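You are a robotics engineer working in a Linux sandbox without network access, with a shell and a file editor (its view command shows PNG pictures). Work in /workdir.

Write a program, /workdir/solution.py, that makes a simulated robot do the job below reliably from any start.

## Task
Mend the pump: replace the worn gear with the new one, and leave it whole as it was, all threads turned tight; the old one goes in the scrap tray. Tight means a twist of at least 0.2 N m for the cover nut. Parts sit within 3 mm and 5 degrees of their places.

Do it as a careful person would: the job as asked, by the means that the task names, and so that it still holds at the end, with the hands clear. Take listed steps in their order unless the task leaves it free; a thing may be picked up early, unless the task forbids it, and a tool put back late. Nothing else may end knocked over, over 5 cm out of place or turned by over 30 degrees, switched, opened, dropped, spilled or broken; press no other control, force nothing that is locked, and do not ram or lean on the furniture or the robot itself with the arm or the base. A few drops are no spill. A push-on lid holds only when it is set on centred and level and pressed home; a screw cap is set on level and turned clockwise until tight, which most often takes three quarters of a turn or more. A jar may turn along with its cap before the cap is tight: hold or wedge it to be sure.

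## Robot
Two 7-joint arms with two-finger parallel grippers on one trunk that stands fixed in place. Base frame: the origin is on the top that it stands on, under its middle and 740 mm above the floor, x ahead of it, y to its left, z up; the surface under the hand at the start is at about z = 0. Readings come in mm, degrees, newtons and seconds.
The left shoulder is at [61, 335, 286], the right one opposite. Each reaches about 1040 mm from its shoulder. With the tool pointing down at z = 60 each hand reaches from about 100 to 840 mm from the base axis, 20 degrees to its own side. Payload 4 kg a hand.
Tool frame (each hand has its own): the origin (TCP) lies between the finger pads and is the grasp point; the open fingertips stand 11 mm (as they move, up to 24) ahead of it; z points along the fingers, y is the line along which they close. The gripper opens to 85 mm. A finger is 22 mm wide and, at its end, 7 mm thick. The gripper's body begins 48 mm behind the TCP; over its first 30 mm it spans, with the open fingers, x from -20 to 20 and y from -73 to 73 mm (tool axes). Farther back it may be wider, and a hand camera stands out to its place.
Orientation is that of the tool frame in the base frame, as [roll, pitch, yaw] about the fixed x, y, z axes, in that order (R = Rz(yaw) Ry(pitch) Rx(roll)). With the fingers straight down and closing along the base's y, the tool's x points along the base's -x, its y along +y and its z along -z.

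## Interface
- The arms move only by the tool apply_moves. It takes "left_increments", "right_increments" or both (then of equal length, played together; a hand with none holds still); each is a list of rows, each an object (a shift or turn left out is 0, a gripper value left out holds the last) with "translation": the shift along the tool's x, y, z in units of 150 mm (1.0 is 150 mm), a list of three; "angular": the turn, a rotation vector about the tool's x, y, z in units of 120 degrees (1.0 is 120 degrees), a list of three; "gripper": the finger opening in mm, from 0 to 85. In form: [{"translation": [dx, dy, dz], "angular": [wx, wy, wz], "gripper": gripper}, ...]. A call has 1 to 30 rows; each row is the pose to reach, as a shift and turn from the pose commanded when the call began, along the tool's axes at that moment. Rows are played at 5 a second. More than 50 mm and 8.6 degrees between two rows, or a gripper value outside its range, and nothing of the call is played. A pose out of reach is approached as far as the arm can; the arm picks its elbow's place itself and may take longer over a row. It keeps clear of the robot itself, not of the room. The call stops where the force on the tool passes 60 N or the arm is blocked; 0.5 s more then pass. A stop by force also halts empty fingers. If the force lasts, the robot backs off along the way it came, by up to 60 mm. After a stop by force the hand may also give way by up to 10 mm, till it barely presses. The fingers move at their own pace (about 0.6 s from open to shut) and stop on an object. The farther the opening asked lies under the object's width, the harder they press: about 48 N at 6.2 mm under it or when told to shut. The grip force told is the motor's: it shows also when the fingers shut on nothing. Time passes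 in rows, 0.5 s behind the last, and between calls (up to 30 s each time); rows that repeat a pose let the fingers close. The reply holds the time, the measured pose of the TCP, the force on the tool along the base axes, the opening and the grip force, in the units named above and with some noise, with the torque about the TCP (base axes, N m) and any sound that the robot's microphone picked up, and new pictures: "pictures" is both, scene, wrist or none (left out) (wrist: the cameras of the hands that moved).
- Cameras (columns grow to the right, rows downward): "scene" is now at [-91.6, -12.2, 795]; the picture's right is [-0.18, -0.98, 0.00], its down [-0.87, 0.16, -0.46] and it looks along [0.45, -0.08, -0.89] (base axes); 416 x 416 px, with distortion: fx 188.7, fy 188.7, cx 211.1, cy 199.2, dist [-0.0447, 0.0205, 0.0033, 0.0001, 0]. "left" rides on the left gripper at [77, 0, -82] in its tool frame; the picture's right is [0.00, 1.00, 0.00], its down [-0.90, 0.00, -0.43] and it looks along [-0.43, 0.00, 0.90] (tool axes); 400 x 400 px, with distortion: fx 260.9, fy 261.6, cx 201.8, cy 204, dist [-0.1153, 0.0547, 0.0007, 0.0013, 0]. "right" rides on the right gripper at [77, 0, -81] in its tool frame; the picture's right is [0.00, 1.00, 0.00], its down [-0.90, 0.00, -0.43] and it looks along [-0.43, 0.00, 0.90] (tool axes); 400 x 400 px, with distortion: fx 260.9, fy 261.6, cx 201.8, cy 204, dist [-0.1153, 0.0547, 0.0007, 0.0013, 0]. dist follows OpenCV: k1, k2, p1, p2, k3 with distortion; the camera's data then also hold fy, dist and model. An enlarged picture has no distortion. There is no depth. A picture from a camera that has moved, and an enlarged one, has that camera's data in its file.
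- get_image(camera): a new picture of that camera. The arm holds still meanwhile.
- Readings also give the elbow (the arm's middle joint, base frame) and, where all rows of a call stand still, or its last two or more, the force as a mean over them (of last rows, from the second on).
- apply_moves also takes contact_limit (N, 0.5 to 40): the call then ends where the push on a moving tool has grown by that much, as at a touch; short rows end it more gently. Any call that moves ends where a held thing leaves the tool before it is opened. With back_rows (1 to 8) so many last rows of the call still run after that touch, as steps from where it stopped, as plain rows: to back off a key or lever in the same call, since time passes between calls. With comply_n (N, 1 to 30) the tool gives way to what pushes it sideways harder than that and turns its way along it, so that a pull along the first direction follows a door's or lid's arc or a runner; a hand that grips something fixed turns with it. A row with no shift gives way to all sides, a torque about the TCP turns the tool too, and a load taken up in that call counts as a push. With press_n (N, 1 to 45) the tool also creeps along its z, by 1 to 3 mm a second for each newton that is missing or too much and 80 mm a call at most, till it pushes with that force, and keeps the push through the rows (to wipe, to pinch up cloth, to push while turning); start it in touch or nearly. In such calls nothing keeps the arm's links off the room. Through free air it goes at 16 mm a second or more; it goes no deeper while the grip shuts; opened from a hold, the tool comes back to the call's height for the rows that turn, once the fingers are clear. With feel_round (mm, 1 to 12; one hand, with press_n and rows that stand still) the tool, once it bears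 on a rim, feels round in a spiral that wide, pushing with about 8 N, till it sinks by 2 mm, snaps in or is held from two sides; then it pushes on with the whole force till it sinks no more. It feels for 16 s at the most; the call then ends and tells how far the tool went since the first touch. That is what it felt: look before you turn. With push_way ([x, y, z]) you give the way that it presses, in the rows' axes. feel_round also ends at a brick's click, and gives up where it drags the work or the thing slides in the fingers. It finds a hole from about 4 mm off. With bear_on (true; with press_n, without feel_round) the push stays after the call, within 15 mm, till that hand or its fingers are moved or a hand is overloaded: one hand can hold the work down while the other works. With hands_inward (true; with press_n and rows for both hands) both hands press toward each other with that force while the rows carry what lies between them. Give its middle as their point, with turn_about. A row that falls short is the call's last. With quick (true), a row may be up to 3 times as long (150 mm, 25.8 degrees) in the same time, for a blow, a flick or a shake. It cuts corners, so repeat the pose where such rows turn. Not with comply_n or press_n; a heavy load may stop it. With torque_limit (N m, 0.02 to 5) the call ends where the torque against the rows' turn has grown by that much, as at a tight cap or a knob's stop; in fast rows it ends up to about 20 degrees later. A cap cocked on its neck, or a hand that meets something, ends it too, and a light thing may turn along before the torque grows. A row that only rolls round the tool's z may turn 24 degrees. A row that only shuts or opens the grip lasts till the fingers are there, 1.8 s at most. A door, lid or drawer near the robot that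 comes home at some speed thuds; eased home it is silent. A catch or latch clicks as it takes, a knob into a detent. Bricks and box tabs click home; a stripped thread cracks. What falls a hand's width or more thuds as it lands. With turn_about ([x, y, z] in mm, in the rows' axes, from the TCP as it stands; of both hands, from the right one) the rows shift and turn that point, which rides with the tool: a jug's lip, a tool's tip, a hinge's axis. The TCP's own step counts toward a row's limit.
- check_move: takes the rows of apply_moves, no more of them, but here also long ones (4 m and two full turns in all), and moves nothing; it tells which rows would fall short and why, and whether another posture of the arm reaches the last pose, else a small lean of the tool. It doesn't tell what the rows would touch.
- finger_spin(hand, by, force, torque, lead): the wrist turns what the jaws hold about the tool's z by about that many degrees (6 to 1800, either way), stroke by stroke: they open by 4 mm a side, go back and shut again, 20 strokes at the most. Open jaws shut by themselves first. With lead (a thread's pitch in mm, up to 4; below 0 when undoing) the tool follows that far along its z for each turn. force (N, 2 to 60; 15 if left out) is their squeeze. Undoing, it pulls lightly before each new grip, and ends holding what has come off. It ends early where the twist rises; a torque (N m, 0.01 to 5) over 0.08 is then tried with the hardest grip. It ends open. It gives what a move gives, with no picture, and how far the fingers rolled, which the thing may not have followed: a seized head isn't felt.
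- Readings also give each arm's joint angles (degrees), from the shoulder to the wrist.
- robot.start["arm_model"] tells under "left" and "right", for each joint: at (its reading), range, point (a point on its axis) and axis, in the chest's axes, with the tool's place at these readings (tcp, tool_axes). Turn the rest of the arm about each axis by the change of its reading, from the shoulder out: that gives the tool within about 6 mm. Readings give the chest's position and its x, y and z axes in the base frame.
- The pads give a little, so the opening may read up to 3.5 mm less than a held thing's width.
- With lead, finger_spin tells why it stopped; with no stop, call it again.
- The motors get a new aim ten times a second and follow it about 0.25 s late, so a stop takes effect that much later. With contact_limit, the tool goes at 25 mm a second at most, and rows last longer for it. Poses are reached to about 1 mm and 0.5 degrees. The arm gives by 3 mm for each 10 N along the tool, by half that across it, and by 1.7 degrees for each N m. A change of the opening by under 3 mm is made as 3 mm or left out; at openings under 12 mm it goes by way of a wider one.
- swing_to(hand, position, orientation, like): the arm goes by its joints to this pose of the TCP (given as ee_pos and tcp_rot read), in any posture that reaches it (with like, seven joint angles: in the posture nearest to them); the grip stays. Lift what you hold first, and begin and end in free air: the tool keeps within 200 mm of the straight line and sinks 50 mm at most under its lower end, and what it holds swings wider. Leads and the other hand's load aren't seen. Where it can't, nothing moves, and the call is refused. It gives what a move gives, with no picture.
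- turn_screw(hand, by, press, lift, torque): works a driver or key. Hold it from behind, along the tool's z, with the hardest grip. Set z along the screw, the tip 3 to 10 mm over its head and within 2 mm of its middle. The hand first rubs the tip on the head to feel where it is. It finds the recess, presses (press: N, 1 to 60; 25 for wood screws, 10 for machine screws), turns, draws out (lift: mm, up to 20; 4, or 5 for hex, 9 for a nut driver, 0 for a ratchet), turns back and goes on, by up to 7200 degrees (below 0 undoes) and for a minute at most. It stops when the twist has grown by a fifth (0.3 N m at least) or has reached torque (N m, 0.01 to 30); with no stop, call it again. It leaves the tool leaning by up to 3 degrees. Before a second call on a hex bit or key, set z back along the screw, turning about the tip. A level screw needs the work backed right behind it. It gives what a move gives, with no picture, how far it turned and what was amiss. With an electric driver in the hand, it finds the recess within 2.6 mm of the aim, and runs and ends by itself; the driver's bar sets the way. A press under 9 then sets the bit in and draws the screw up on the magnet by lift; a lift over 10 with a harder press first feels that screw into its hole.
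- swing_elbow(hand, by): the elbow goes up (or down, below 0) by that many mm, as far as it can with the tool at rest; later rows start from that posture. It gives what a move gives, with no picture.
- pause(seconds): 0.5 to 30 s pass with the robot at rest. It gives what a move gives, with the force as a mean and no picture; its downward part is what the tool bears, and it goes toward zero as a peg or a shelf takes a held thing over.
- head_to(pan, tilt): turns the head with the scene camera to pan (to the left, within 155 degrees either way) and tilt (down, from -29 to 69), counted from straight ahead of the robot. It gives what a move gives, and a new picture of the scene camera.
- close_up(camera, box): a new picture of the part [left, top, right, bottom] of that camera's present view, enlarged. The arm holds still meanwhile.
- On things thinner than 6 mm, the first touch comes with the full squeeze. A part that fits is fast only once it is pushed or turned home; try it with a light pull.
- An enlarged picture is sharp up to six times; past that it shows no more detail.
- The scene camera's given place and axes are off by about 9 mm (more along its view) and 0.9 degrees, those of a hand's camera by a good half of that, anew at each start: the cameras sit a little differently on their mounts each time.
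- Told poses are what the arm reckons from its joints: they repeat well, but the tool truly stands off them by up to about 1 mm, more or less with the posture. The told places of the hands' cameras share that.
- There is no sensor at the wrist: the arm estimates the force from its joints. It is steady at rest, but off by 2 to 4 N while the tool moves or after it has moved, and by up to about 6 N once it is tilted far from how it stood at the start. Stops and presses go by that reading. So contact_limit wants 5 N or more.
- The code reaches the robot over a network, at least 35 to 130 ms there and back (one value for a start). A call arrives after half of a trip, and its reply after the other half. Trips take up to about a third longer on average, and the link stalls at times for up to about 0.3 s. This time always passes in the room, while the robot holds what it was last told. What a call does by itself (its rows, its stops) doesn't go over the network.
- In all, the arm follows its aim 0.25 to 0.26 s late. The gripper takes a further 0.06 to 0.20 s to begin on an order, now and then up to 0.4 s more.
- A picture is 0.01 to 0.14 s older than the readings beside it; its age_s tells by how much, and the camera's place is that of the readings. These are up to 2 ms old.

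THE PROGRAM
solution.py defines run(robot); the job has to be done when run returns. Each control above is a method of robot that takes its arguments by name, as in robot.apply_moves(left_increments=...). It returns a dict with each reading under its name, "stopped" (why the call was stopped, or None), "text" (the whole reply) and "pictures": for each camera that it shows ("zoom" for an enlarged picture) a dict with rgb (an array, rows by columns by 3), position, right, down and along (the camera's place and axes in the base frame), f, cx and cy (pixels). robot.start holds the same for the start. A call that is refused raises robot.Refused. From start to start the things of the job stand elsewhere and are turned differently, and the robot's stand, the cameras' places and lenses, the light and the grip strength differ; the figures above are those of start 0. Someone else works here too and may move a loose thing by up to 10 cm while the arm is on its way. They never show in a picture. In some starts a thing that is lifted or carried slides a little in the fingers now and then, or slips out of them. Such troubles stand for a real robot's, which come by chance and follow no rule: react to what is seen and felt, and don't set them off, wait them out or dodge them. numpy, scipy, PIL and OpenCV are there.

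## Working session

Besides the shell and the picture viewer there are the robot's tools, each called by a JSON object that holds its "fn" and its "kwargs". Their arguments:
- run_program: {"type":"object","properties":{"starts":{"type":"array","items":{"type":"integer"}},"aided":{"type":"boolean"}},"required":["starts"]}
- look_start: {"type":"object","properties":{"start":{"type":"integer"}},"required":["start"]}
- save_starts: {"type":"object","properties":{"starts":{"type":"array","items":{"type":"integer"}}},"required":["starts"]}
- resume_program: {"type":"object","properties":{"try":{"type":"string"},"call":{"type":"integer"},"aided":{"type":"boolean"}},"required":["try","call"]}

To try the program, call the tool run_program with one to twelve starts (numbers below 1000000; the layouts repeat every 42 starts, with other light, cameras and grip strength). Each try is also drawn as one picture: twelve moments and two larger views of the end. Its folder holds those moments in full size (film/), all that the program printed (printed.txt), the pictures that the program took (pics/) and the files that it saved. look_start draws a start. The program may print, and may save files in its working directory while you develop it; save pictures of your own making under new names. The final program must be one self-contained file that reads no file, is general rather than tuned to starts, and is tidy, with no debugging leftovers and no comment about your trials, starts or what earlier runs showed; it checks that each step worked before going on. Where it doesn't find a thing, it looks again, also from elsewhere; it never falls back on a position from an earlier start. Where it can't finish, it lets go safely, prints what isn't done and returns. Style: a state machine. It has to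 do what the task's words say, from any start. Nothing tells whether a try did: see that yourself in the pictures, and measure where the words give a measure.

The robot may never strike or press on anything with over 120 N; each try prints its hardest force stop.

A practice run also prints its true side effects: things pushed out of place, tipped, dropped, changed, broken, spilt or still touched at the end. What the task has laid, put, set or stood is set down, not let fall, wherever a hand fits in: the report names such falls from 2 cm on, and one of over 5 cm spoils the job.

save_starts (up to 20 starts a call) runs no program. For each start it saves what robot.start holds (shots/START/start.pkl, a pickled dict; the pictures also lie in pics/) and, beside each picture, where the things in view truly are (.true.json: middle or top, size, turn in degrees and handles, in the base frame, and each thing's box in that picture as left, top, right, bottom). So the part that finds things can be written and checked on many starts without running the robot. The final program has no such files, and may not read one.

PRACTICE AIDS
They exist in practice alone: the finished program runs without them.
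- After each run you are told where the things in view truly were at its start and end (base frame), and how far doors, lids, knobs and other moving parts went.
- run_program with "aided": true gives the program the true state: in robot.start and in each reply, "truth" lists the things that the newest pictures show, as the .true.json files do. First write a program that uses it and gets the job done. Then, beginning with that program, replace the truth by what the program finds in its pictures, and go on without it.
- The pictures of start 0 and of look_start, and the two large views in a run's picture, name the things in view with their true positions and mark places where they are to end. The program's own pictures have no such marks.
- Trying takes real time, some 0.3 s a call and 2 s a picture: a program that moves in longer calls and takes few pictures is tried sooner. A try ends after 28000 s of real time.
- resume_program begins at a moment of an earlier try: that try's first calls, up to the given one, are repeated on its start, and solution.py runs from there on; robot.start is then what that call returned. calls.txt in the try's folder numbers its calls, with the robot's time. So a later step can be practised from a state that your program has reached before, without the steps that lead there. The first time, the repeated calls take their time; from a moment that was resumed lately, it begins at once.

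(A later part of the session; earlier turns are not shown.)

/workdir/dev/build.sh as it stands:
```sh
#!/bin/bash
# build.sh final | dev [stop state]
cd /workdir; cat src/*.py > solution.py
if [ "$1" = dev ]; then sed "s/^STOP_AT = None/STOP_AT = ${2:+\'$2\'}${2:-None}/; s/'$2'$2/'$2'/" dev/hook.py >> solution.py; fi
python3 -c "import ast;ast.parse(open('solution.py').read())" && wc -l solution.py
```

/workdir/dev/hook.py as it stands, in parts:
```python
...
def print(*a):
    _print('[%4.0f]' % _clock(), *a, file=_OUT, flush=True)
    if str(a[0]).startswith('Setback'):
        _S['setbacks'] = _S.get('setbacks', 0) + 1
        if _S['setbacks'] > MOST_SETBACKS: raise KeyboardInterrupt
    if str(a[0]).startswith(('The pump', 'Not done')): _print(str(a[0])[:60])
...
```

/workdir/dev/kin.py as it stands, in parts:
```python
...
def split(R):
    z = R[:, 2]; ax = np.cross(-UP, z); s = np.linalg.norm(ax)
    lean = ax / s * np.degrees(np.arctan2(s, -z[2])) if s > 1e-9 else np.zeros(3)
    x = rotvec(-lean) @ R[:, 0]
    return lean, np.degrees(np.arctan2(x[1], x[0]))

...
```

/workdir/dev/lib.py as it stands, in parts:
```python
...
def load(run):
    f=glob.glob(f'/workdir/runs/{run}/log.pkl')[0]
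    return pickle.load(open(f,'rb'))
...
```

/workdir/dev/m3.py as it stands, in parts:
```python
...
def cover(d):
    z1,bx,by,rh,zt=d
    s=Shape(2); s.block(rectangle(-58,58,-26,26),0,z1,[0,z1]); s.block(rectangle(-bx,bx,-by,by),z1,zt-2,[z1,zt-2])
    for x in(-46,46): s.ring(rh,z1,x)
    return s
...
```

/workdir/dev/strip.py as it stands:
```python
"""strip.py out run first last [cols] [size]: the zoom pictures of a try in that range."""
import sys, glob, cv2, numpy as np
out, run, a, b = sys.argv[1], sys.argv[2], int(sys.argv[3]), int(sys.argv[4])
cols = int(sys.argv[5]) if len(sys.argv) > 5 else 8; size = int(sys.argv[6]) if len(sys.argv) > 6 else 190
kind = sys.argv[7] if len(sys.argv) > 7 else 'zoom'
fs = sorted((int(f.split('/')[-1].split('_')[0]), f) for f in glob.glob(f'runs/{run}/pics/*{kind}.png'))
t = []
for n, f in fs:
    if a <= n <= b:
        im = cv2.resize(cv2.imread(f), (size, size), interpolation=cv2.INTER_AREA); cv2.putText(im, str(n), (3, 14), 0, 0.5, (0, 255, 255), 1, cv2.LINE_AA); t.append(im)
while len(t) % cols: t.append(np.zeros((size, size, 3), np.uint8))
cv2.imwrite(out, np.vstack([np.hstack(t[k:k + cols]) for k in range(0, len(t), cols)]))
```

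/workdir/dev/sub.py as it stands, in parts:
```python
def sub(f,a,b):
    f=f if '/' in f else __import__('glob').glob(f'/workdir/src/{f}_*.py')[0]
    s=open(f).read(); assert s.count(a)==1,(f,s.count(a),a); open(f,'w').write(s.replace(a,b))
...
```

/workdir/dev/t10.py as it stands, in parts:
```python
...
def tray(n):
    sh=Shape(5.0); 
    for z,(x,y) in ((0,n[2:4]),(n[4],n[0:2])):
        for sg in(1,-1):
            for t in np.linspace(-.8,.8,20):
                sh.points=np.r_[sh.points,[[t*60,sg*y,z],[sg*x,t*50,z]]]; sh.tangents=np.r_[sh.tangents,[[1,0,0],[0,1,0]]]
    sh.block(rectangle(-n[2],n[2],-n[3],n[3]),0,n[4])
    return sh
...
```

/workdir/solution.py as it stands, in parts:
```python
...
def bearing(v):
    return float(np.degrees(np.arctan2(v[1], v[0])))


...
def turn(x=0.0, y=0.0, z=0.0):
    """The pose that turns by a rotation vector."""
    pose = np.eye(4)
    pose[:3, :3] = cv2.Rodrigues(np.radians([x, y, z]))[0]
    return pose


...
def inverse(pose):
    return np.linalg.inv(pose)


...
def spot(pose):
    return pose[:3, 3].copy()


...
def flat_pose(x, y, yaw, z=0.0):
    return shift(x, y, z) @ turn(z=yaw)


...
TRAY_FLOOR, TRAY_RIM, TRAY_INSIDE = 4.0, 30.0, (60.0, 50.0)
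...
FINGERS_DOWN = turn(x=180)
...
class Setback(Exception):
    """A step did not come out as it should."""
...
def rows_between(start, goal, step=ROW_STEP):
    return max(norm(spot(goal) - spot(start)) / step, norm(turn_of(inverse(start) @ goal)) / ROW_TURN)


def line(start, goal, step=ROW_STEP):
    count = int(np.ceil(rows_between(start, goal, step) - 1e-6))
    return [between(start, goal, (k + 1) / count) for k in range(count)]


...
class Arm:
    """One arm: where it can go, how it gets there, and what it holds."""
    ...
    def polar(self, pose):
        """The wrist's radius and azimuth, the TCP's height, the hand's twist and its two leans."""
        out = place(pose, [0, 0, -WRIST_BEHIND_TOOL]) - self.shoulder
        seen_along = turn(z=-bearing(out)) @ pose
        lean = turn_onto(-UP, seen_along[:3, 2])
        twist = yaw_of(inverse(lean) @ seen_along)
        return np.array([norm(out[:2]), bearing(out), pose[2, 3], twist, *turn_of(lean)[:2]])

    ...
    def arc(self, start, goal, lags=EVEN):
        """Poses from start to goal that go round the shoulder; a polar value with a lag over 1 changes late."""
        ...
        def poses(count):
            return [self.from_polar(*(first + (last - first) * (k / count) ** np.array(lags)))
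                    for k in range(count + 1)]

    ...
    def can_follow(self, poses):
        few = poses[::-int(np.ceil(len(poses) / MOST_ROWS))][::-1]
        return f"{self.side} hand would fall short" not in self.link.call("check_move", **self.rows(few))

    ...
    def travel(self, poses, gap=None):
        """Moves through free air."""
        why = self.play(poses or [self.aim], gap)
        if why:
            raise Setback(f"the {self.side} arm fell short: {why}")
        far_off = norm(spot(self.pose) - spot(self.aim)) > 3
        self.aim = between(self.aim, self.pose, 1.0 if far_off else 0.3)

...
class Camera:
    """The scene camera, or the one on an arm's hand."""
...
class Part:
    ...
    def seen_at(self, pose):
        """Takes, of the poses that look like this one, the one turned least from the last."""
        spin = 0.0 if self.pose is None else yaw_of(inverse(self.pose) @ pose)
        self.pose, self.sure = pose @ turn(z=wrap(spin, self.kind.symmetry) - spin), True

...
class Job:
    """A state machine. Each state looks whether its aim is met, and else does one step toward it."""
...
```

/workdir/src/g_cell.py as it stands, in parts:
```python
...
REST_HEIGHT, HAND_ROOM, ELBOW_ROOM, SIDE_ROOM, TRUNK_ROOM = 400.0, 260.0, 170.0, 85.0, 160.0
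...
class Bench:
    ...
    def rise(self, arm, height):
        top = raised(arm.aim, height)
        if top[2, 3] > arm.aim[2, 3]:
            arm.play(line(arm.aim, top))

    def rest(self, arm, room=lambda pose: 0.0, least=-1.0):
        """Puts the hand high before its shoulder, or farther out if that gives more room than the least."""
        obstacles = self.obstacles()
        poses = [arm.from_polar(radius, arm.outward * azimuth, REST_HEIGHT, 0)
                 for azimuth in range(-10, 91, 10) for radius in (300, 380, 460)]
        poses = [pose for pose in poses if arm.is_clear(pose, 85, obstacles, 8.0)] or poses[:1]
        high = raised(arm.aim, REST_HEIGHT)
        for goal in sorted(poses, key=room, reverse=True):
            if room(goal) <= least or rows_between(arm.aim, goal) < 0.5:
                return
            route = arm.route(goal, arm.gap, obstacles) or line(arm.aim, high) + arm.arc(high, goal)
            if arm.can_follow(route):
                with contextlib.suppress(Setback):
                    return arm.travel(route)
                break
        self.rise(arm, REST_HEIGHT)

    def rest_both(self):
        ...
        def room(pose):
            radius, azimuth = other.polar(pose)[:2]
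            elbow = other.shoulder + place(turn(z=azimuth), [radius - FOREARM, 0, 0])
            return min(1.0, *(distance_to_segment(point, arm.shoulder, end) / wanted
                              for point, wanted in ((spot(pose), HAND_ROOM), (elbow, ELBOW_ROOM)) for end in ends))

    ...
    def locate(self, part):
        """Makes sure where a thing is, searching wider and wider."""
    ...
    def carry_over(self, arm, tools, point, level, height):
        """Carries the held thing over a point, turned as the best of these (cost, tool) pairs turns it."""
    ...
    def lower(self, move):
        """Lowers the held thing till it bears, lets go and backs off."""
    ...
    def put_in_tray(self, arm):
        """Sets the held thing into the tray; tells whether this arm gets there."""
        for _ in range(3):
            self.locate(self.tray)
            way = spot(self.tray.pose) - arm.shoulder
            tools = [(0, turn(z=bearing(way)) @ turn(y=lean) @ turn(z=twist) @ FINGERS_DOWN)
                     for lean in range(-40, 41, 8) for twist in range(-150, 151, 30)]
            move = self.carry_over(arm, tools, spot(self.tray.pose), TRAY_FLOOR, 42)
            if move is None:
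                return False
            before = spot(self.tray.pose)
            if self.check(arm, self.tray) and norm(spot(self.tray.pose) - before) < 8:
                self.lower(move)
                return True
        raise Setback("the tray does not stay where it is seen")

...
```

```bash
cd /workdir; python - <<'E'
exec(open('dev/sub.py').read())
sub('g','''        for goal in sorted(poses, key=room, reverse=True):
            if room(goal) <= least or rows_between(arm.aim, goal) < 0.5:
                return
            route = arm.route(goal, arm.gap, obstacles) or line(arm.aim, high) + arm.arc(high, goal)
            if arm.can_follow(route):
                with contextlib.suppress(Setback):
                    return arm.travel(route)
                break
        self.rise(arm, REST_HEIGHT)
''','''        with contextlib.suppress(Setback):      # whatever moves next checks its own way
            for goal in sorted(poses, key=room, reverse=True):
                if room(goal) <= least or rows_between(arm.aim, goal) < 0.5:
                    return
                route = arm.route(goal, arm.gap, obstacles) or line(arm.aim, high) + arm.arc(high, goal)
                if arm.can_follow(route):
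                    arm.travel(route)
                    return
            self.rise(arm, REST_HEIGHT)
''')
sub('g','''            self.locate(self.tray)
            way =''','''            self.locate(self.tray)
            if not arm.held:
                raise Setback("the load was lost while the tray was sought")
            way =''')
E
sed -n 68,125p src/g_cell.py
cat src/*.py > solution.py; cat >> solution.py <<'E'

np.set_printoptions(precision=1, suppress=True, linewidth=200)
def run(robot):
    Camera.__init__ = lambda *a: None
    r = robot.start
    j = Job(robot); b = j.bench; L, R = b.arms
    b.pump = flat_pose(213, -10, -90); b.leaflet = flat_pose(477, 18, -82); b.tray.seen_at(flat_pose(203, -350, -90))
    b.cover.seen_at(flat_pose(274, 170, -90)); b.nuts[0].seen_at(flat_pose(320, -55, 0)); b.nuts[1].seen_at(flat_pose(320, -115, 0))
    b.free_ys += [440, -440]
    L.held, L.held_width = b.worn_gear, 12
    b.worn_gear.pose = flat_pose(*spot(L.aim)[:2], 0, L.aim[2, 3] - 51); L.hold = inverse(L.aim) @ b.worn_gear.pose
    call = b.link.call
    def c(name, **k):
        r = call(name, **k)
        print(name, list(k), [str(r[x])[:110] for x in r if 'fall short' in x], r.get('stopped'), 'out of reach' in r['text'])
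        return r
    b.link.call = c
    tr = Arm.travel
    def t(a, poses, gap=None):
        print('TRAVEL', a.side, len(poses), a.polar(poses[-1]), spot(poses[-1])); return tr(a, poses, gap)
    Arm.travel = t
    way = spot(b.tray.pose) - L.shoulder
    tools = [(0, turn(z=bearing(way)) @ turn(y=lean) @ turn(z=twist) @ FINGERS_DOWN) for lean in range(-40, 41, 8) for twist in range(-150, 151, 30)]
    try:
        m = b.carry_over(L, tools, spot(b.tray.pose), TRAY_FLOOR, 42); print(m is not None)
        if m: b.lower(m)
    except Setback as e: print('SETBACK', e)
E
```

```text
        if top[2, 3] > arm.aim[2, 3]:
            arm.play(line(arm.aim, top))

    def rest(self, arm, room=lambda pose: 0.0, least=-1.0):
        """Puts the hand high before its shoulder, or farther out if that gives more room than the least."""
        obstacles = self.obstacles()
        poses = [arm.from_polar(radius, arm.outward * azimuth, REST_HEIGHT, 0)
                 for azimuth in range(-10, 91, 10) for radius in (300, 380, 460)]
        poses = [pose for pose in poses if arm.is_clear(pose, 85, obstacles, 8.0)] or poses[:1]
        high = raised(arm.aim, REST_HEIGHT)
        with contextlib.suppress(Setback):      # whatever moves next checks its own way
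            for goal in sorted(poses, key=room, reverse=True):
                if room(goal) <= least or rows_between(arm.aim, goal) < 0.5:
                    return
                route = arm.route(goal, arm.gap, obstacles) or line(arm.aim, high) + arm.arc(high, goal)
                if arm.can_follow(route):
                    arm.travel(route)
                    return
            self.rise(arm, REST_HEIGHT)

    def rest_both(self):
        """Clears the scene camera's view; the hand that is farther across goes first."""
        for arm in sorted(self.arms, key=lambda arm: arm.outward * arm.aim[1, 3]):
            self.rest(arm)

    def unwind(self, arm):
        """Gets an arm out of a wound-up posture, high above the bench; tells whether it did."""
        if not arm.is_wound_up():
            return False
        self.rise(arm, REST_HEIGHT - 50)
        arm.unwind()
        return not arm.is_wound_up()

    def come_out(self, arm):
        """Brings a hand before its shoulder, from where most ways are open; tells whether it moved."""
        obstacles, twists = self.obstacles(), sorted(range(-150, 151, 50), key=lambda twist: abs(twist - arm.twist()))
        for height, radius, twist in itertools.product((220, REST_HEIGHT), (300, 220, 160), twists):
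            goal = arm.from_polar(radius, 0, height, twist)
            route = arm.in_reach(goal) and arm.route(goal, arm.gap, obstacles)
            if route and arm.can_follow(route):
                arm.travel(route)
                return True
        return False

    def make_room(self, arm, target):
        """Takes the other hand and its elbow out of this arm's way to a pose."""
        other, ends = self.other(arm), [spot(target), place(target, [0, 0, -WRIST_BEHIND_TOOL])]

        def room(pose):
            radius, azimuth = other.polar(pose)[:2]
            elbow = other.shoulder + place(turn(z=azimuth), [radius - FOREARM, 0, 0])
            return min(1.0, *(distance_to_segment(point, arm.shoulder, end) / wanted
                              for point, wanted in ((spot(pose), HAND_ROOM), (elbow, ELBOW_ROOM)) for end in ends))

        self.rest(other, room, room(other.aim) + 0.1 if other.aim[2, 3] > REST_HEIGHT - 30 else -1.0)

    def begin(self, moves, *touched, first_try=True):
        """Goes to the hover pose of the cheapest move that can be made, and gives it; or None."""
```

{"fn": "resume_program", "kwargs": {"try": "046_start93854", "call": 308}}

```text
start 93854: the program ran to its end; ended at 473 s after 9 calls; force stops 0; side effects: none; picture: runs/049_start93854/film.png
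truly, at the start (base frame, mm): pump cover middle [213.0, -10.0, 62.0], turned -90.0 degrees; cover nut middle [213.0, 36.0, 73.0], turned -90.0 degrees; cover nut middle [213.0, -56.0, 73.0], turned -90.0 degrees; scrap tray top [203.0, -350.0, 4.0], turned -90.0 degrees; leaflet middle [477.0, 18.0, 133.0], turned -82.0 degrees; scrap tray middle [203.0, -350.0, 15.0], turned -90.0 degrees
truly, at the end (base frame, mm): drive gear middle [213.0, 5.0, 47.0], turned -90.0 degrees; new gear middle [167.0, 414.0, 22.0], turned 7.0 degrees; pump cover middle [274.0, 172.0, 11.0], turned -90.0 degrees; cover nut middle [320.0, -55.0, 14.0], turned 69.0 degrees; cover nut middle [319.0, -116.0, 14.0], turned 64.0 degrees; worn gear middle [203.0, -350.0, 26.0], turned -84.0 degrees; scrap tray top [203.0, -350.0, 4.0], turned -90.0 degrees; scrap tray middle [203.0, -350.0, 15.0], turned -90.0 degrees; long roller middle [-27.0, -270.0, 23.0], turned -98.0 degrees
check_move ['right_increments'] ['row 6, 7 (row 6: the arm would meet the other arm; short by 6.0 mm and 1.0 degrees; no clear posture reaches t'] None False
check_move ['right_increments'] [] None False
TRAVEL right 5 [300. -20. 400.   0.   0.   0.] [ 341.8 -432.5  400. ]
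apply_moves ['right_increments'] [] None False
check_move ['left_increments'] [] None False
TRAVEL left 7 [695.  -78.1  97.  -60.    0.    0. ] [ 203. -350.   97.]
apply_moves ['left_increments'] [] None False
True
TRAVEL left 1 [695.  -78.1  80.  -60.    0.    0. ] [ 203. -350.   80.]
apply_moves ['left_increments'] [] None False
apply_moves ['left_increments', 'contact_limit'] [] stopped in row 6 (left hand): the force on the tool changed by as much as was asked; the commanded pose now lies on the row's line, as far along as the tool got False
apply_moves ['left_increments'] [] None False
TRAVEL left 3 [694.9 -78.1 134.4 -60.   -0.   -0. ] [ 203.  -350.   134.4]
apply_moves ['left_increments'] [] None False
```

```bash
cd /workdir; dev/build.sh final; cp solution.py /tmp/final_050.py; rm -rf /tmp/src_050; cp -r src /tmp/src_050; awk 'length>120' solution.py | wc -l; python -m pyflakes solution.py 2>&1 | head
```

```text
2265 solution.py
0
python3.13: No module named pyflakes
```

{"fn": "run_program", "kwargs": {"starts": [810890,8849,824443,937216,469241,95065,430766,493252,425420,665853,962652,438779]}}

```text
start 810890: the program ran to its end; ended at 748 s after 449 calls; force stops 0; side effects: none; picture: runs/050_start810890/film.png
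truly, at the start (base frame, mm): new gear middle [219.0, -238.0, 22.0], turned -58.0 degrees; pump cover middle [510.0, -87.0, 62.0], turned 0.0 degrees; cover nut middle [464.0, -87.0, 73.0], turned 0.0 degrees; cover nut middle [556.0, -87.0, 73.0], turned 0.0 degrees; scrap tray top [850.0, -97.0, 4.0], turned 0.0 degrees; leaflet middle [621.0, 177.0, 133.0], turned -7.0 degrees; long roller middle [770.0, -327.0, 23.0], turned -8.0 degrees
truly, at the end (base frame, mm): pump cover middle [511.0, -87.0, 62.0], turned 0.0 degrees; cover nut middle [464.0, -87.0, 73.0], turned 143.0 degrees; cover nut middle [556.0, -87.0, 73.0], turned 123.0 degrees; scrap tray top [851.0, -97.0, 4.0], turned 0.0 degrees; leaflet middle [621.0, 177.0, 133.0], turned -7.0 degrees; gear holder middle [180.0, -122.0, 9.0], turned 0.0 degrees
Setback while putting the new gear in: the fingers shut at 0 mm, not at 12 mm.
The pump is mended.

start 8849: the program ran to its end; ended at 756 s after 461 calls; force stops 0; side effects: none; picture: runs/050_start8849/film.png
truly, at the start (base frame, mm): new gear middle [34.0, 209.0, 22.0], turned 43.0 degrees; pump cover middle [213.0, -210.0, 62.0], turned -90.0 degrees; cover nut middle [213.0, -164.0, 73.0], turned -90.0 degrees; cover nut middle [213.0, -256.0, 73.0], turned -90.0 degrees; leaflet middle [581.0, -236.0, 133.0], turned -78.0 degrees; scrap tray middle [203.0, -550.0, 15.0], turned -90.0 degrees
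truly, at the end (base frame, mm): pump cover middle [213.0, -211.0, 62.0], turned -90.0 degrees; cover nut middle [213.0, -164.0, 73.0], turned 49.0 degrees; cover nut middle [213.0, -256.0, 73.0], turned 33.0 degrees; worn gear middle [210.0, -547.0, 23.0], turned -80.0 degrees; scrap tray top [203.0, -551.0, 4.0], turned -90.0 degrees; gear holder middle [178.0, 120.0, 9.0], turned -90.0 degrees
The pump is mended.

start 824443: the program ran to its end; ended at 680 s after 395 calls; force stops 0; side effects: none; picture: runs/050_start824443/film.png
truly, at the start (base frame, mm): new gear middle [96.0, 185.0, 22.0], turned -136.0 degrees; pump cover middle [263.0, 140.0, 62.0], turned -90.0 degrees; cover nut middle [263.0, 186.0, 73.0], turned -90.0 degrees; cover nut middle [263.0, 94.0, 73.0], turned -90.0 degrees; scrap tray top [253.0, -200.0, 4.0], turned -90.0 degrees; leaflet middle [625.0, 263.0, 133.0], turned -83.0 degrees; gear holder middle [228.0, 470.0, 9.0], turned -90.0 degrees; scrap tray middle [253.0, -200.0, 15.0], turned -90.0 degrees
truly, at the end (base frame, mm): pump cover middle [263.0, 141.0, 62.0], turned -90.0 degrees; cover nut middle [263.0, 186.0, 73.0], turned 51.0 degrees; cover nut middle [263.0, 94.0, 73.0], turned 80.0 degrees; worn gear middle [250.0, -202.0, 26.0], turned -98.0 degrees; scrap tray top [253.0, -200.0, 4.0], turned -90.0 degrees; leaflet middle [625.0, 263.0, 133.0], turned -83.0 degrees; scrap tray middle [253.0, -200.0, 15.0], turned -90.0 degrees; long roller middle [23.0, -120.0, 23.0], turned -98.0 degrees
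The pump is mended.

start 937216: the program ran to its end; ended at 667 s after 388 calls; force stops 0; side effects: none; picture: runs/050_start937216/film.png
truly, at the start (base frame, mm): new gear middle [303.0, 211.0, 22.0], turned -105.0 degrees; pump cover middle [213.0, 40.0, 62.0], turned -90.0 degrees; cover nut middle [213.0, 86.0, 73.0], turned -90.0 degrees; cover nut middle [213.0, -6.0, 73.0], turned -90.0 degrees; scrap tray top [203.0, -300.0, 4.0], turned -90.0 degrees; leaflet middle [568.0, 136.0, 133.0], turned -83.0 degrees; scrap tray middle [203.0, -300.0, 15.0], turned -90.0 degrees; gear holder middle [178.0, 370.0, 9.0], turned -90.0 degrees
truly, at the end (base frame, mm): new gear middle [213.0, 25.0, 47.0], turned -108.0 degrees; pump cover middle [213.0, 41.0, 62.0], turned -90.0 degrees; cover nut middle [213.0, 86.0, 73.0], turned 81.0 degrees; cover nut middle [213.0, -6.0, 73.0], turned 77.0 degrees; worn gear middle [208.0, -294.0, 23.0], turned -118.0 degrees; scrap tray top [203.0, -300.0, 4.0], turned -90.0 degrees; leaflet middle [568.0, 136.0, 133.0], turned -83.0 degrees; scrap tray middle [203.0, -300.0, 15.0], turned -90.0 degrees; long roller middle [-27.0, -220.0, 23.0], turned -98.0 degrees
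The pump is mended.

start 469241: the program ran to its end; ended at 670 s after 386 calls; force stops 0; side effects: none; picture: runs/050_start469241/film.png
truly, at the start (base frame, mm): new gear middle [86.0, 191.0, 22.0], turned 75.0 degrees; pump cover middle [213.0, 40.0, 62.0], turned -90.0 degrees; cover nut middle [213.0, 86.0, 73.0], turned -90.0 degrees; cover nut middle [213.0, -6.0, 73.0], turned -90.0 degrees; scrap tray top [203.0, -300.0, 4.0], turned -90.0 degrees; leaflet middle [567.0, 127.0, 133.0], turned -90.0 degrees; gear holder middle [178.0, 370.0, 9.0], turned -90.0 degrees; scrap tray middle [203.0, -300.0, 15.0], turned -90.0 degrees
truly, at the end (base frame, mm): pump cover middle [213.0, 41.0, 62.0], turned -90.0 degrees; cover nut middle [213.0, 86.0, 73.0], turned 42.0 degrees; cover nut middle [213.0, -6.0, 73.0], turned -177.0 degrees; worn gear middle [212.0, -298.0, 23.0], turned -146.0 degrees; scrap tray top [203.0, -300.0, 4.0], turned -90.0 degrees; leaflet middle [567.0, 127.0, 133.0], turned -90.0 degrees; scrap tray middle [203.0, -300.0, 15.0], turned -90.0 degrees; long roller middle [-27.0, -220.0, 23.0], turned -98.0 degrees
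The pump is mended.

start 95065: the program ran to its end; ended at 690 s after 410 calls; force stops 0; side effects: none; picture: runs/050_start95065/film.png
truly, at the start (base frame, mm): new gear middle [234.0, -189.0, 22.0], turned -165.0 degrees; pump cover middle [510.0, -87.0, 62.0], turned 0.0 degrees; cover nut middle [464.0, -87.0, 73.0], turned 0.0 degrees; cover nut middle [556.0, -87.0, 73.0], turned 0.0 degrees; scrap tray top [850.0, -97.0, 4.0], turned 0.0 degrees; leaflet middle [543.0, 254.0, 133.0], turned 6.0 degrees; long roller middle [770.0, -327.0, 23.0], turned -8.0 degrees; gear holder middle [180.0, -122.0, 9.0], turned 0.0 degrees
truly, at the end (base frame, mm): pump cover middle [510.0, -87.0, 62.0], turned -1.0 degrees; cover nut middle [464.0, -87.0, 73.0], turned 141.0 degrees; cover nut middle [556.0, -87.0, 73.0], turned 75.0 degrees; scrap tray top [852.0, -97.0, 4.0], turned 0.0 degrees; leaflet middle [543.0, 254.0, 133.0], turned 6.0 degrees; gear holder middle [180.0, -122.0, 9.0], turned 0.0 degrees; long roller middle [770.0, -327.0, 23.0], turned -8.0 degrees
The pump is mended.

start 430766: the program ran to its end; ended at 707 s after 418 calls; force stops 0; side effects: none; picture: runs/050_start430766/film.png
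truly, at the start (base frame, mm): new gear middle [244.0, 324.0, 22.0], turned 156.0 degrees; pump cover middle [263.0, 90.0, 62.0], turned -90.0 degrees; cover nut middle [263.0, 136.0, 73.0], turned -90.0 degrees; cover nut middle [263.0, 44.0, 73.0], turned -90.0 degrees; scrap tray top [253.0, -250.0, 4.0], turned -90.0 degrees; leaflet middle [559.0, 190.0, 133.0], turned -101.0 degrees; gear holder middle [228.0, 420.0, 9.0], turned -90.0 degrees; scrap tray middle [253.0, -250.0, 15.0], turned -90.0 degrees
truly, at the end (base frame, mm): pump cover middle [263.0, 90.0, 62.0], turned -90.0 degrees; cover nut middle [263.0, 136.0, 73.0], turned 53.0 degrees; cover nut middle [263.0, 44.0, 73.0], turned 166.0 degrees; worn gear middle [264.0, -247.0, 23.0], turned -100.0 degrees; scrap tray top [253.0, -250.0, 4.0], turned -90.0 degrees; leaflet middle [563.0, 196.0, 133.0], turned -100.0 degrees; scrap tray middle [253.0, -250.0, 15.0], turned -90.0 degrees; long roller middle [23.0, -170.0, 23.0], turned -98.0 degrees; gear holder middle [228.0, 420.0, 9.0], turned -90.0 degrees
Setback while laying the cover nuts aside: the cover nut left the fingers.
The pump is mended.

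start 493252: the program ran to its end; ended at 660 s after 395 calls; force stops 0; side effects: none; picture: runs/050_start493252/film.png
truly, at the start (base frame, mm): new gear middle [267.0, 284.0, 22.0], turned -166.0 degrees; pump cover middle [213.0, -10.0, 62.0], turned -90.0 degrees; cover nut middle [213.0, 36.0, 73.0], turned -90.0 degrees; cover nut middle [213.0, -56.0, 73.0], turned -90.0 degrees; scrap tray top [203.0, -350.0, 4.0], turned -90.0 degrees; leaflet middle [598.0, -112.0, 133.0], turned -87.0 degrees; scrap tray middle [203.0, -350.0, 15.0], turned -90.0 degrees; gear holder middle [178.0, 320.0, 9.0], turned -90.0 degrees
truly, at the end (base frame, mm): new gear middle [213.0, -25.0, 47.0], turned -180.0 degrees; pump cover middle [213.0, -10.0, 62.0], turned -90.0 degrees; cover nut middle [213.0, 36.0, 73.0], turned 53.0 degrees; cover nut middle [213.0, -56.0, 73.0], turned 77.0 degrees; worn gear middle [212.0, -349.0, 23.0], turned -132.0 degrees; scrap tray top [203.0, -350.0, 4.0], turned -90.0 degrees; long roller middle [-27.0, -270.0, 23.0], turned -98.0 degrees; scrap tray middle [203.0, -350.0, 15.0], turned -90.0 degrees
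The pump is mended.

start 425420: the program ran to its end; ended at 686 s after 389 calls; force stops 0; side effects: none; picture: runs/050_start425420/film.png
truly, at the start (base frame, mm): new gear middle [281.0, 280.0, 22.0], turned 129.0 degrees; pump cover middle [213.0, 90.0, 62.0], turned -90.0 degrees; cover nut middle [213.0, 136.0, 73.0], turned -90.0 degrees; cover nut middle [213.0, 44.0, 73.0], turned -90.0 degrees; scrap tray top [203.0, -250.0, 4.0], turned -90.0 degrees; leaflet middle [566.0, 207.0, 133.0], turned -98.0 degrees; gear holder middle [178.0, 420.0, 9.0], turned -90.0 degrees; scrap tray middle [203.0, -250.0, 15.0], turned -90.0 degrees
truly, at the end (base frame, mm): new gear middle [213.0, 75.0, 47.0], turned 36.0 degrees; pump cover middle [213.0, 91.0, 62.0], turned -90.0 degrees; cover nut middle [213.0, 136.0, 73.0], turned 45.0 degrees; cover nut middle [213.0, 44.0, 73.0], turned 53.0 degrees; worn gear middle [214.0, -246.0, 23.0], turned -91.0 degrees; scrap tray top [203.0, -250.0, 4.0], turned -90.0 degrees; leaflet middle [566.0, 207.0, 133.0], turned -98.0 degrees; scrap tray middle [203.0, -250.0, 15.0], turned -90.0 degrees; long roller middle [-27.0, -170.0, 23.0], turned -98.0 degrees
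The pump is mended.

start 665853: the program ran to its end; ended at 649 s after 384 calls; force stops 0; side effects: none; picture: runs/050_start665853/film.png
truly, at the start (base frame, mm): new gear middle [228.0, 203.0, 22.0], turned 104.0 degrees; pump cover middle [213.0, -60.0, 62.0], turned -90.0 degrees; cover nut middle [213.0, -14.0, 73.0], turned -90.0 degrees; cover nut middle [213.0, -106.0, 73.0], turned -90.0 degrees; scrap tray top [203.0, -400.0, 4.0], turned -90.0 degrees; leaflet middle [509.0, -54.0, 133.0], turned -72.0 degrees; scrap tray middle [203.0, -400.0, 15.0], turned -90.0 degrees
truly, at the end (base frame, mm): pump cover middle [212.0, -60.0, 62.0], turned -90.0 degrees; cover nut middle [213.0, -14.0, 73.0], turned 44.0 degrees; cover nut middle [213.0, -106.0, 73.0], turned 40.0 degrees; worn gear middle [213.0, -396.0, 23.0], turned -154.0 degrees; scrap tray top [203.0, -400.0, 4.0], turned -90.0 degrees; leaflet middle [509.0, -54.0, 133.0], turned -72.0 degrees; scrap tray middle [203.0, -400.0, 15.0], turned -90.0 degrees; long roller middle [-27.0, -320.0, 23.0], turned -98.0 degrees
The pump is mended.

start 962652: the program ran to its end; ended at 729 s after 417 calls; force stops 0; side effects: none; picture: runs/050_start962652/film.png
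truly, at the start (base frame, mm): new gear middle [115.0, 159.0, 22.0], turned 58.0 degrees; pump cover middle [263.0, 140.0, 62.0], turned -90.0 degrees; cover nut middle [263.0, 186.0, 73.0], turned -90.0 degrees; cover nut middle [263.0, 94.0, 73.0], turned -90.0 degrees; scrap tray top [253.0, -200.0, 4.0], turned -90.0 degrees; leaflet middle [533.0, 181.0, 133.0], turned -107.0 degrees; scrap tray middle [253.0, -200.0, 15.0], turned -90.0 degrees; gear holder middle [228.0, 470.0, 9.0], turned -90.0 degrees
truly, at the end (base frame, mm): pump cover middle [263.0, 140.0, 62.0], turned -90.0 degrees; cover nut middle [263.0, 186.0, 73.0], turned 41.0 degrees; cover nut middle [263.0, 94.0, 73.0], turned 73.0 degrees; worn gear middle [251.0, -202.0, 26.0], turned -98.0 degrees; scrap tray top [253.0, -200.0, 4.0], turned -90.0 degrees; leaflet middle [533.0, 181.0, 133.0], turned -107.0 degrees; scrap tray middle [253.0, -200.0, 15.0], turned -90.0 degrees; long roller middle [23.0, -120.0, 23.0], turned -98.0 degrees
Setback while putting the cover nuts on: the fingers shut at 0 mm, not at 26 mm.
The pump is mended.

start 438779: the program ran to its end; ended at 734 s after 415 calls; force stops 0; side effects: none; picture: runs/050_start438779/film.png
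truly, at the start (base frame, mm): new gear middle [96.0, -200.0, 22.0], turned -29.0 degrees; pump cover middle [510.0, -87.0, 62.0], turned 0.0 degrees; cover nut middle [464.0, -87.0, 73.0], turned 0.0 degrees; cover nut middle [556.0, -87.0, 73.0], turned 0.0 degrees; scrap tray top [850.0, -97.0, 4.0], turned 0.0 degrees; leaflet middle [463.0, 214.0, 133.0], turned -1.0 degrees; long roller middle [770.0, -327.0, 23.0], turned -8.0 degrees
truly, at the end (base frame, mm): pump cover middle [510.0, -87.0, 62.0], turned 0.0 degrees; cover nut middle [464.0, -87.0, 73.0], turned 138.0 degrees; cover nut middle [556.0, -87.0, 73.0], turned 90.0 degrees; worn gear middle [843.0, -91.0, 23.0], turned 10.0 degrees; scrap tray top [851.0, -97.0, 4.0], turned 0.0 degrees; leaflet middle [463.0, 214.0, 133.0], turned -1.0 degrees; long roller middle [770.0, -327.0, 23.0], turned -8.0 degrees; scrap tray middle [851.0, -97.0, 15.0], turned 0.0 degrees
The pump is mended.
```

```bash
cd /workdir; cat dev/proof.py | head -30; python dev/proof.py /tmp/p.png 050 810890:510,-87,0,851,-97 8849:213,-210,-90,203,-550 824443:263,140,-90,253,-200 937216:213,40,-90,203,-300 469241:213,40,-90,203,-300 95065:510,-87,0,852,-97 430766:263,90,-90,253,-250 493252:213,-10,-90,203,-350 425420:213,90,-90,203,-250 665853:213,-60,-90,203,-400 962652:263,140,-90,253,-200 438779:510,-87,0,851,-97
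```

```text
"""proof.py out RUN start:px,py,yaw,tx,ty ... : per try the last tray view, the last pocket view, the last pump view."""
import sys, glob, json, cv2, numpy as np
out, run = sys.argv[1:3]
def miss(d, p):
    h, w = d['shape']
    way = np.array(d['along']) + np.array(d['right']) * (w / 2 - d['cx']) / d['f'] + np.array(d['down']) * (h / 2 - d['cy']) / d['f']
    way /= np.linalg.norm(way)
    v = np.array(p, float) - d['position']
    return np.linalg.norm(v - (v @ way) * way)
tiles = []
for a in sys.argv[3:]:
    s, r = a.split(':'); px, py, yaw, tx, ty = map(float, r.split(','))
    pics = []
    for f in sorted(glob.glob(f'runs/{run}_start{s}/pics/*zoom.json'), key=lambda f: int(f.split('/')[-1].split('_')[0])):
        d = json.load(open(f)); d['file'] = f[:-5] + '.png'; d['shape'] = cv2.imread(d['file']).shape[:2]
        if d['position'][2] < 700: pics.append(d)
    u = np.array([np.cos(np.radians(yaw)), np.sin(np.radians(yaw)), 0])
    tray = [d for d in pics if miss(d, [tx, ty, 15]) < 45]
    later = pics[pics.index(tray[-1]) + 1:] if tray else pics
    pocket = [d for d in later if 234 < d['position'][2] < 243 and min(miss(d, np.array([px, py, 46]) + k * u) for k in (-15.25, 15.25)) < 14 and d['shape'][1] / 2 / d['f'] < 0.25]
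    for name, some in (('tray', tray), ('pocket', pocket), ('end', pics)):
        im = cv2.resize(cv2.imread(some[-1]['file']), (200, 200), interpolation=cv2.INTER_AREA) if some else np.zeros((200, 200, 3), np.uint8)
        cv2.putText(im, f"{s} {name} {some[-1]['file'].split('/')[-1][:3] if some else ''}", (4, 16), 0, 0.5, (0, 255, 255), 1, cv2.LINE_AA)
        tiles.append(im)
while len(tiles) % 6: tiles.append(np.zeros((200, 200, 3), np.uint8))
cv2.imwrite(out, np.vstack([np.hstack(tiles[k:k + 6]) for k in range(0, len(tiles), 6)]))
```

View /tmp/p.png

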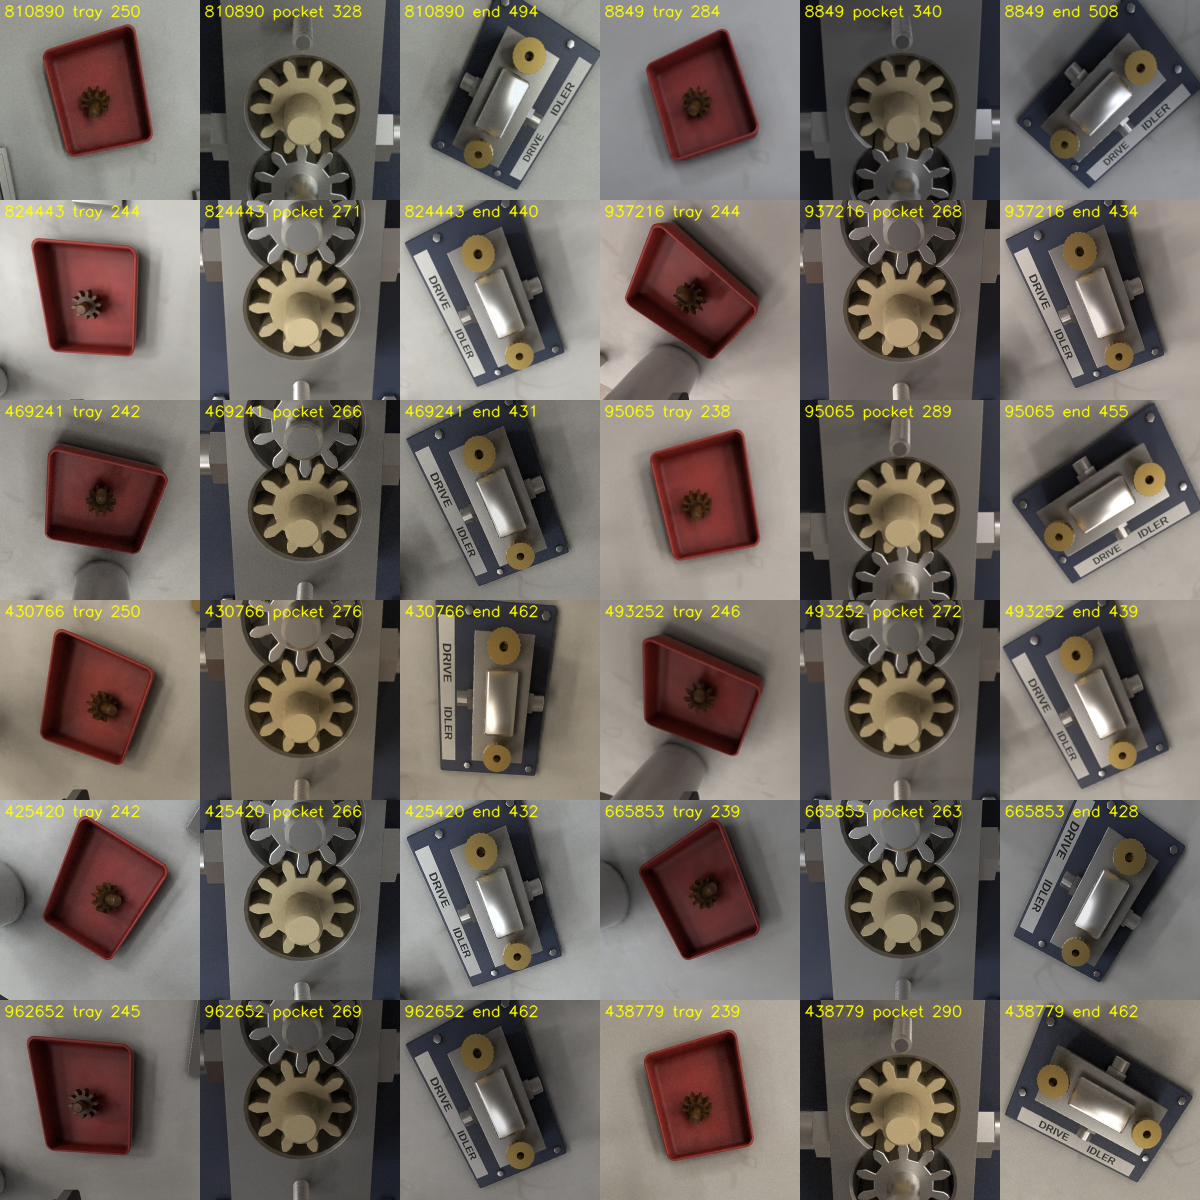

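View /workdir/runs/050_start430766/film.png

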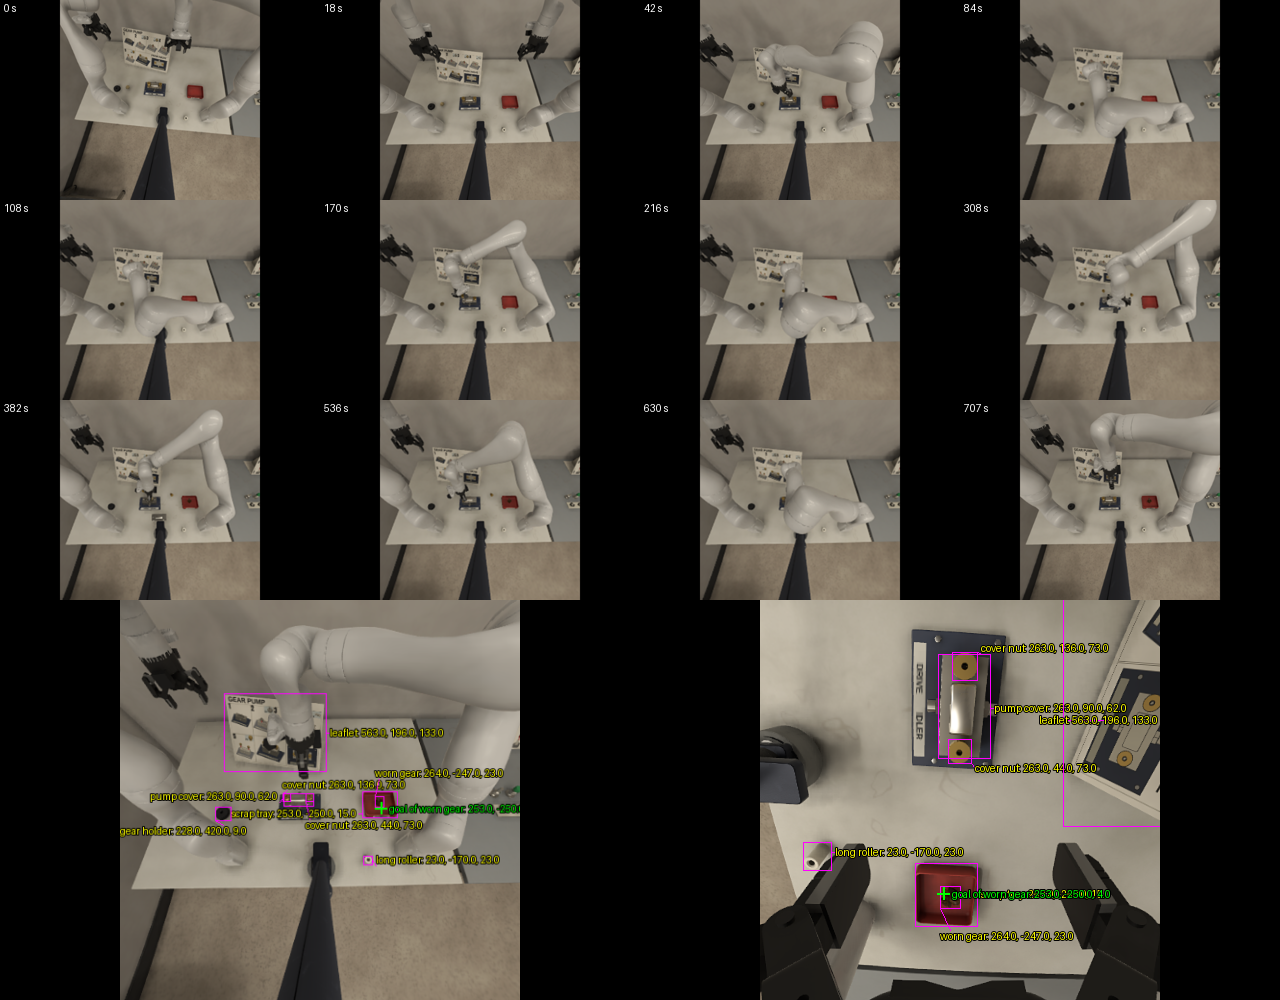

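```bash
cd /workdir; python - <<'E'
exec(open('/workdir/dev/lib.py').read())
import glob
t=[]
leaf0=flat_pose(559,190,-101)
for f in sorted(glob.glob('/workdir/runs/050_start430766/pics/*.json')):
    n=int(f.split('/')[-1][:3])
    if 'zoom' not in f and 'scene' not in f:
        d=json.load(open(f)); print(f.split('/')[-1][:-5], np.round(d['position']), np.round(d['along'],2), end=' | ')
E
echo; grep -n pause runs/050_start430766/calls.txt; grep -n "LEAFLET" src/b_shapes.py; sed -n '/^def leaflet_shape/,/^$/p' src/b_shapes.py; python dev/strip.py /tmp/s.png 050_start430766 10 300 8 200 right
```

```text
000_left [367. 443. 410.] [ 0.43 -0.   -0.9 ] | 000_right [296. -47. 409.] [ 0.43  0.   -0.9 ] | 021_right [227. 112. 362.] [ 0.4  -0.15 -0.9 ] | 028_right [378. 220. 273.] [-0.1  -0.63 -0.77] | 032_right [302.  74. 290.] [-0.37  0.22 -0.9 ] | 047_right [252. 342. 240.] [-0.12 -0.42 -0.9 ] | 051_right [305. 230. 211.] [-0.24 -0.06 -0.97] | 056_right [271.  59. 259.] [-0.05  0.42 -0.9 ] | 111_right [350. 119. 250.] [ 0.35 -0.25 -0.9 ] | 119_right [297. 181. 195.] [ 0.39 -0.17 -0.9 ] | 124_right [265. -34. 258.] [-0.01  0.43 -0.9 ] | 180_right [280. -19. 261.] [ 0.33 -0.27 -0.9 ] | 183_right [322. -92. 234.] [ 0.28 -0.33 -0.9 ] | 187_right [412.   4. 188.] [ 0.1  -0.48 -0.87] | 192_right [ 85.  20. 279.] [ 0.42 -0.08 -0.9 ] | 195_right [262. 166. 244.] [ 0.   -0.43 -0.9 ] | 209_right [127.  90. 194.] [ 0.   -0.43 -0.9 ] | 213_right [268. 103. 286.] [-0.19 -0.39 -0.9 ] | 217_right [ 345. -195.  245.] [-0.35  0.26 -0.9 ] | 220_right [ 355. -239.  292.] [-0.33  0.28 -0.9 ] | 224_right [ 470. -190.  205.] [-0.73  0.12 -0.67] | 229_right [260. 152. 236.] [ 0.   -0.43 -0.9 ] | 238_right [ 326. -180.  155.] [-0.48 -0.43 -0.76] | 248_right [ 308. -175.  264.] [ 0.17 -0.4  -0.9 ]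 | 249_right [ 309. -175.  264.] [ 0.17 -0.4  -0.9 ] | 253_right [252. 111. 271.] [ 0.39 -0.19 -0.9 ] | 254_right [252. 111. 271.] [ 0.39 -0.18 -0.9 ] | 260_right [165. 331. 213.] [ 0.43 -0.04 -0.9 ] | 268_right [261. 153. 235.] [ 0.   -0.43 -0.9 ] | 275_right [262. 151. 238.] [ 0.   -0.42 -0.91] | 279_right [126.  89. 193.] [ 0.01 -0.43 -0.9 ] | 287_right [262. 167. 217.] [-0.   -0.43 -0.9 ] | 294_right [262. 167. 244.] [ 0.   -0.43 -0.9 ] | 298_right [367. 227. 190.] [ 0.   -0.43 -0.9 ] | 306_right [260. 214. 214.] [ 0.   -0.44 -0.9 ] | 312_right [261. 217. 256.] [ 0.   -0.44 -0.9 ] | 316_right [200.  91. 264.] [ 0.34  0.26 -0.9 ] | 358_right [250. 152. 297.] [ 0.26 -0.35 -0.9 ] | 361_right [257. 140. 270.] [ 0.26 -0.35 -0.9 ] | 365_right [367. 171. 240.] [-0.26 -0.6  -0.76] | 369_right [309. -29. 250.] [-0.28 -0.33 -0.9 ] | 372_right [304. -48. 202.] [ 0.06 -0.3  -0.95] | 386_right [450. -67.  81.] [-0.96  0.04 -0.27] | 390_right [330. -27. 190.] [-0.39 -0.18 -0.9 ] | 398_right [263. 121. 214.] [-0.   -0.43 -0.9 ] | 404_right [263. 121. 257.] [-0.   -0.42 -0.91] | 408_right [196.   3. 265.] [ 0.36  0.23 -0.9 ] | 449_right [262.  63. 297.] [ 0.01 -0.43 -0.9 ] | 452_right [262.  50. 270.] [ 0.01 -0.43 -0.9 ] | 456_right [367. 114. 230.] [-0.1  -0.63 -0.77] | 460_right [260. 123. 332.] [ 0.03 -0.43 -0.9 ] | 461_right [260. 123. 332.] [ 0.03 -0.43 -0.9 ] | 
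145:145 293.3 s pause
146:146 294.5 s pause
106:COVER, TRAY, LEAFLET = cover_shape(), tray_shape(), leaflet_shape()
107:LEAFLET_PICTURES = Solid.bar([[-75, 35], [91, 35], [57, 262]], -210, 210)
def leaflet_shape():
    shape = Shape(16.0)
    shape.solids.append(Solid.bar([[-96, 0], [96, 0], [57, 262]], -210, 210))
    for up in (0.0, 0.46, 0.9, 1.0):
        shape.edge(on_leaflet(0, up), on_leaflet(1, up))
    for across in (0, 1):
        shape.edge(on_leaflet(across, 0), on_leaflet(across, 1))
    for across in (0.26, 0.5, 0.74):
        shape.edge(on_leaflet(across, 0.46), on_leaflet(across, 0.9))
    return shape
```

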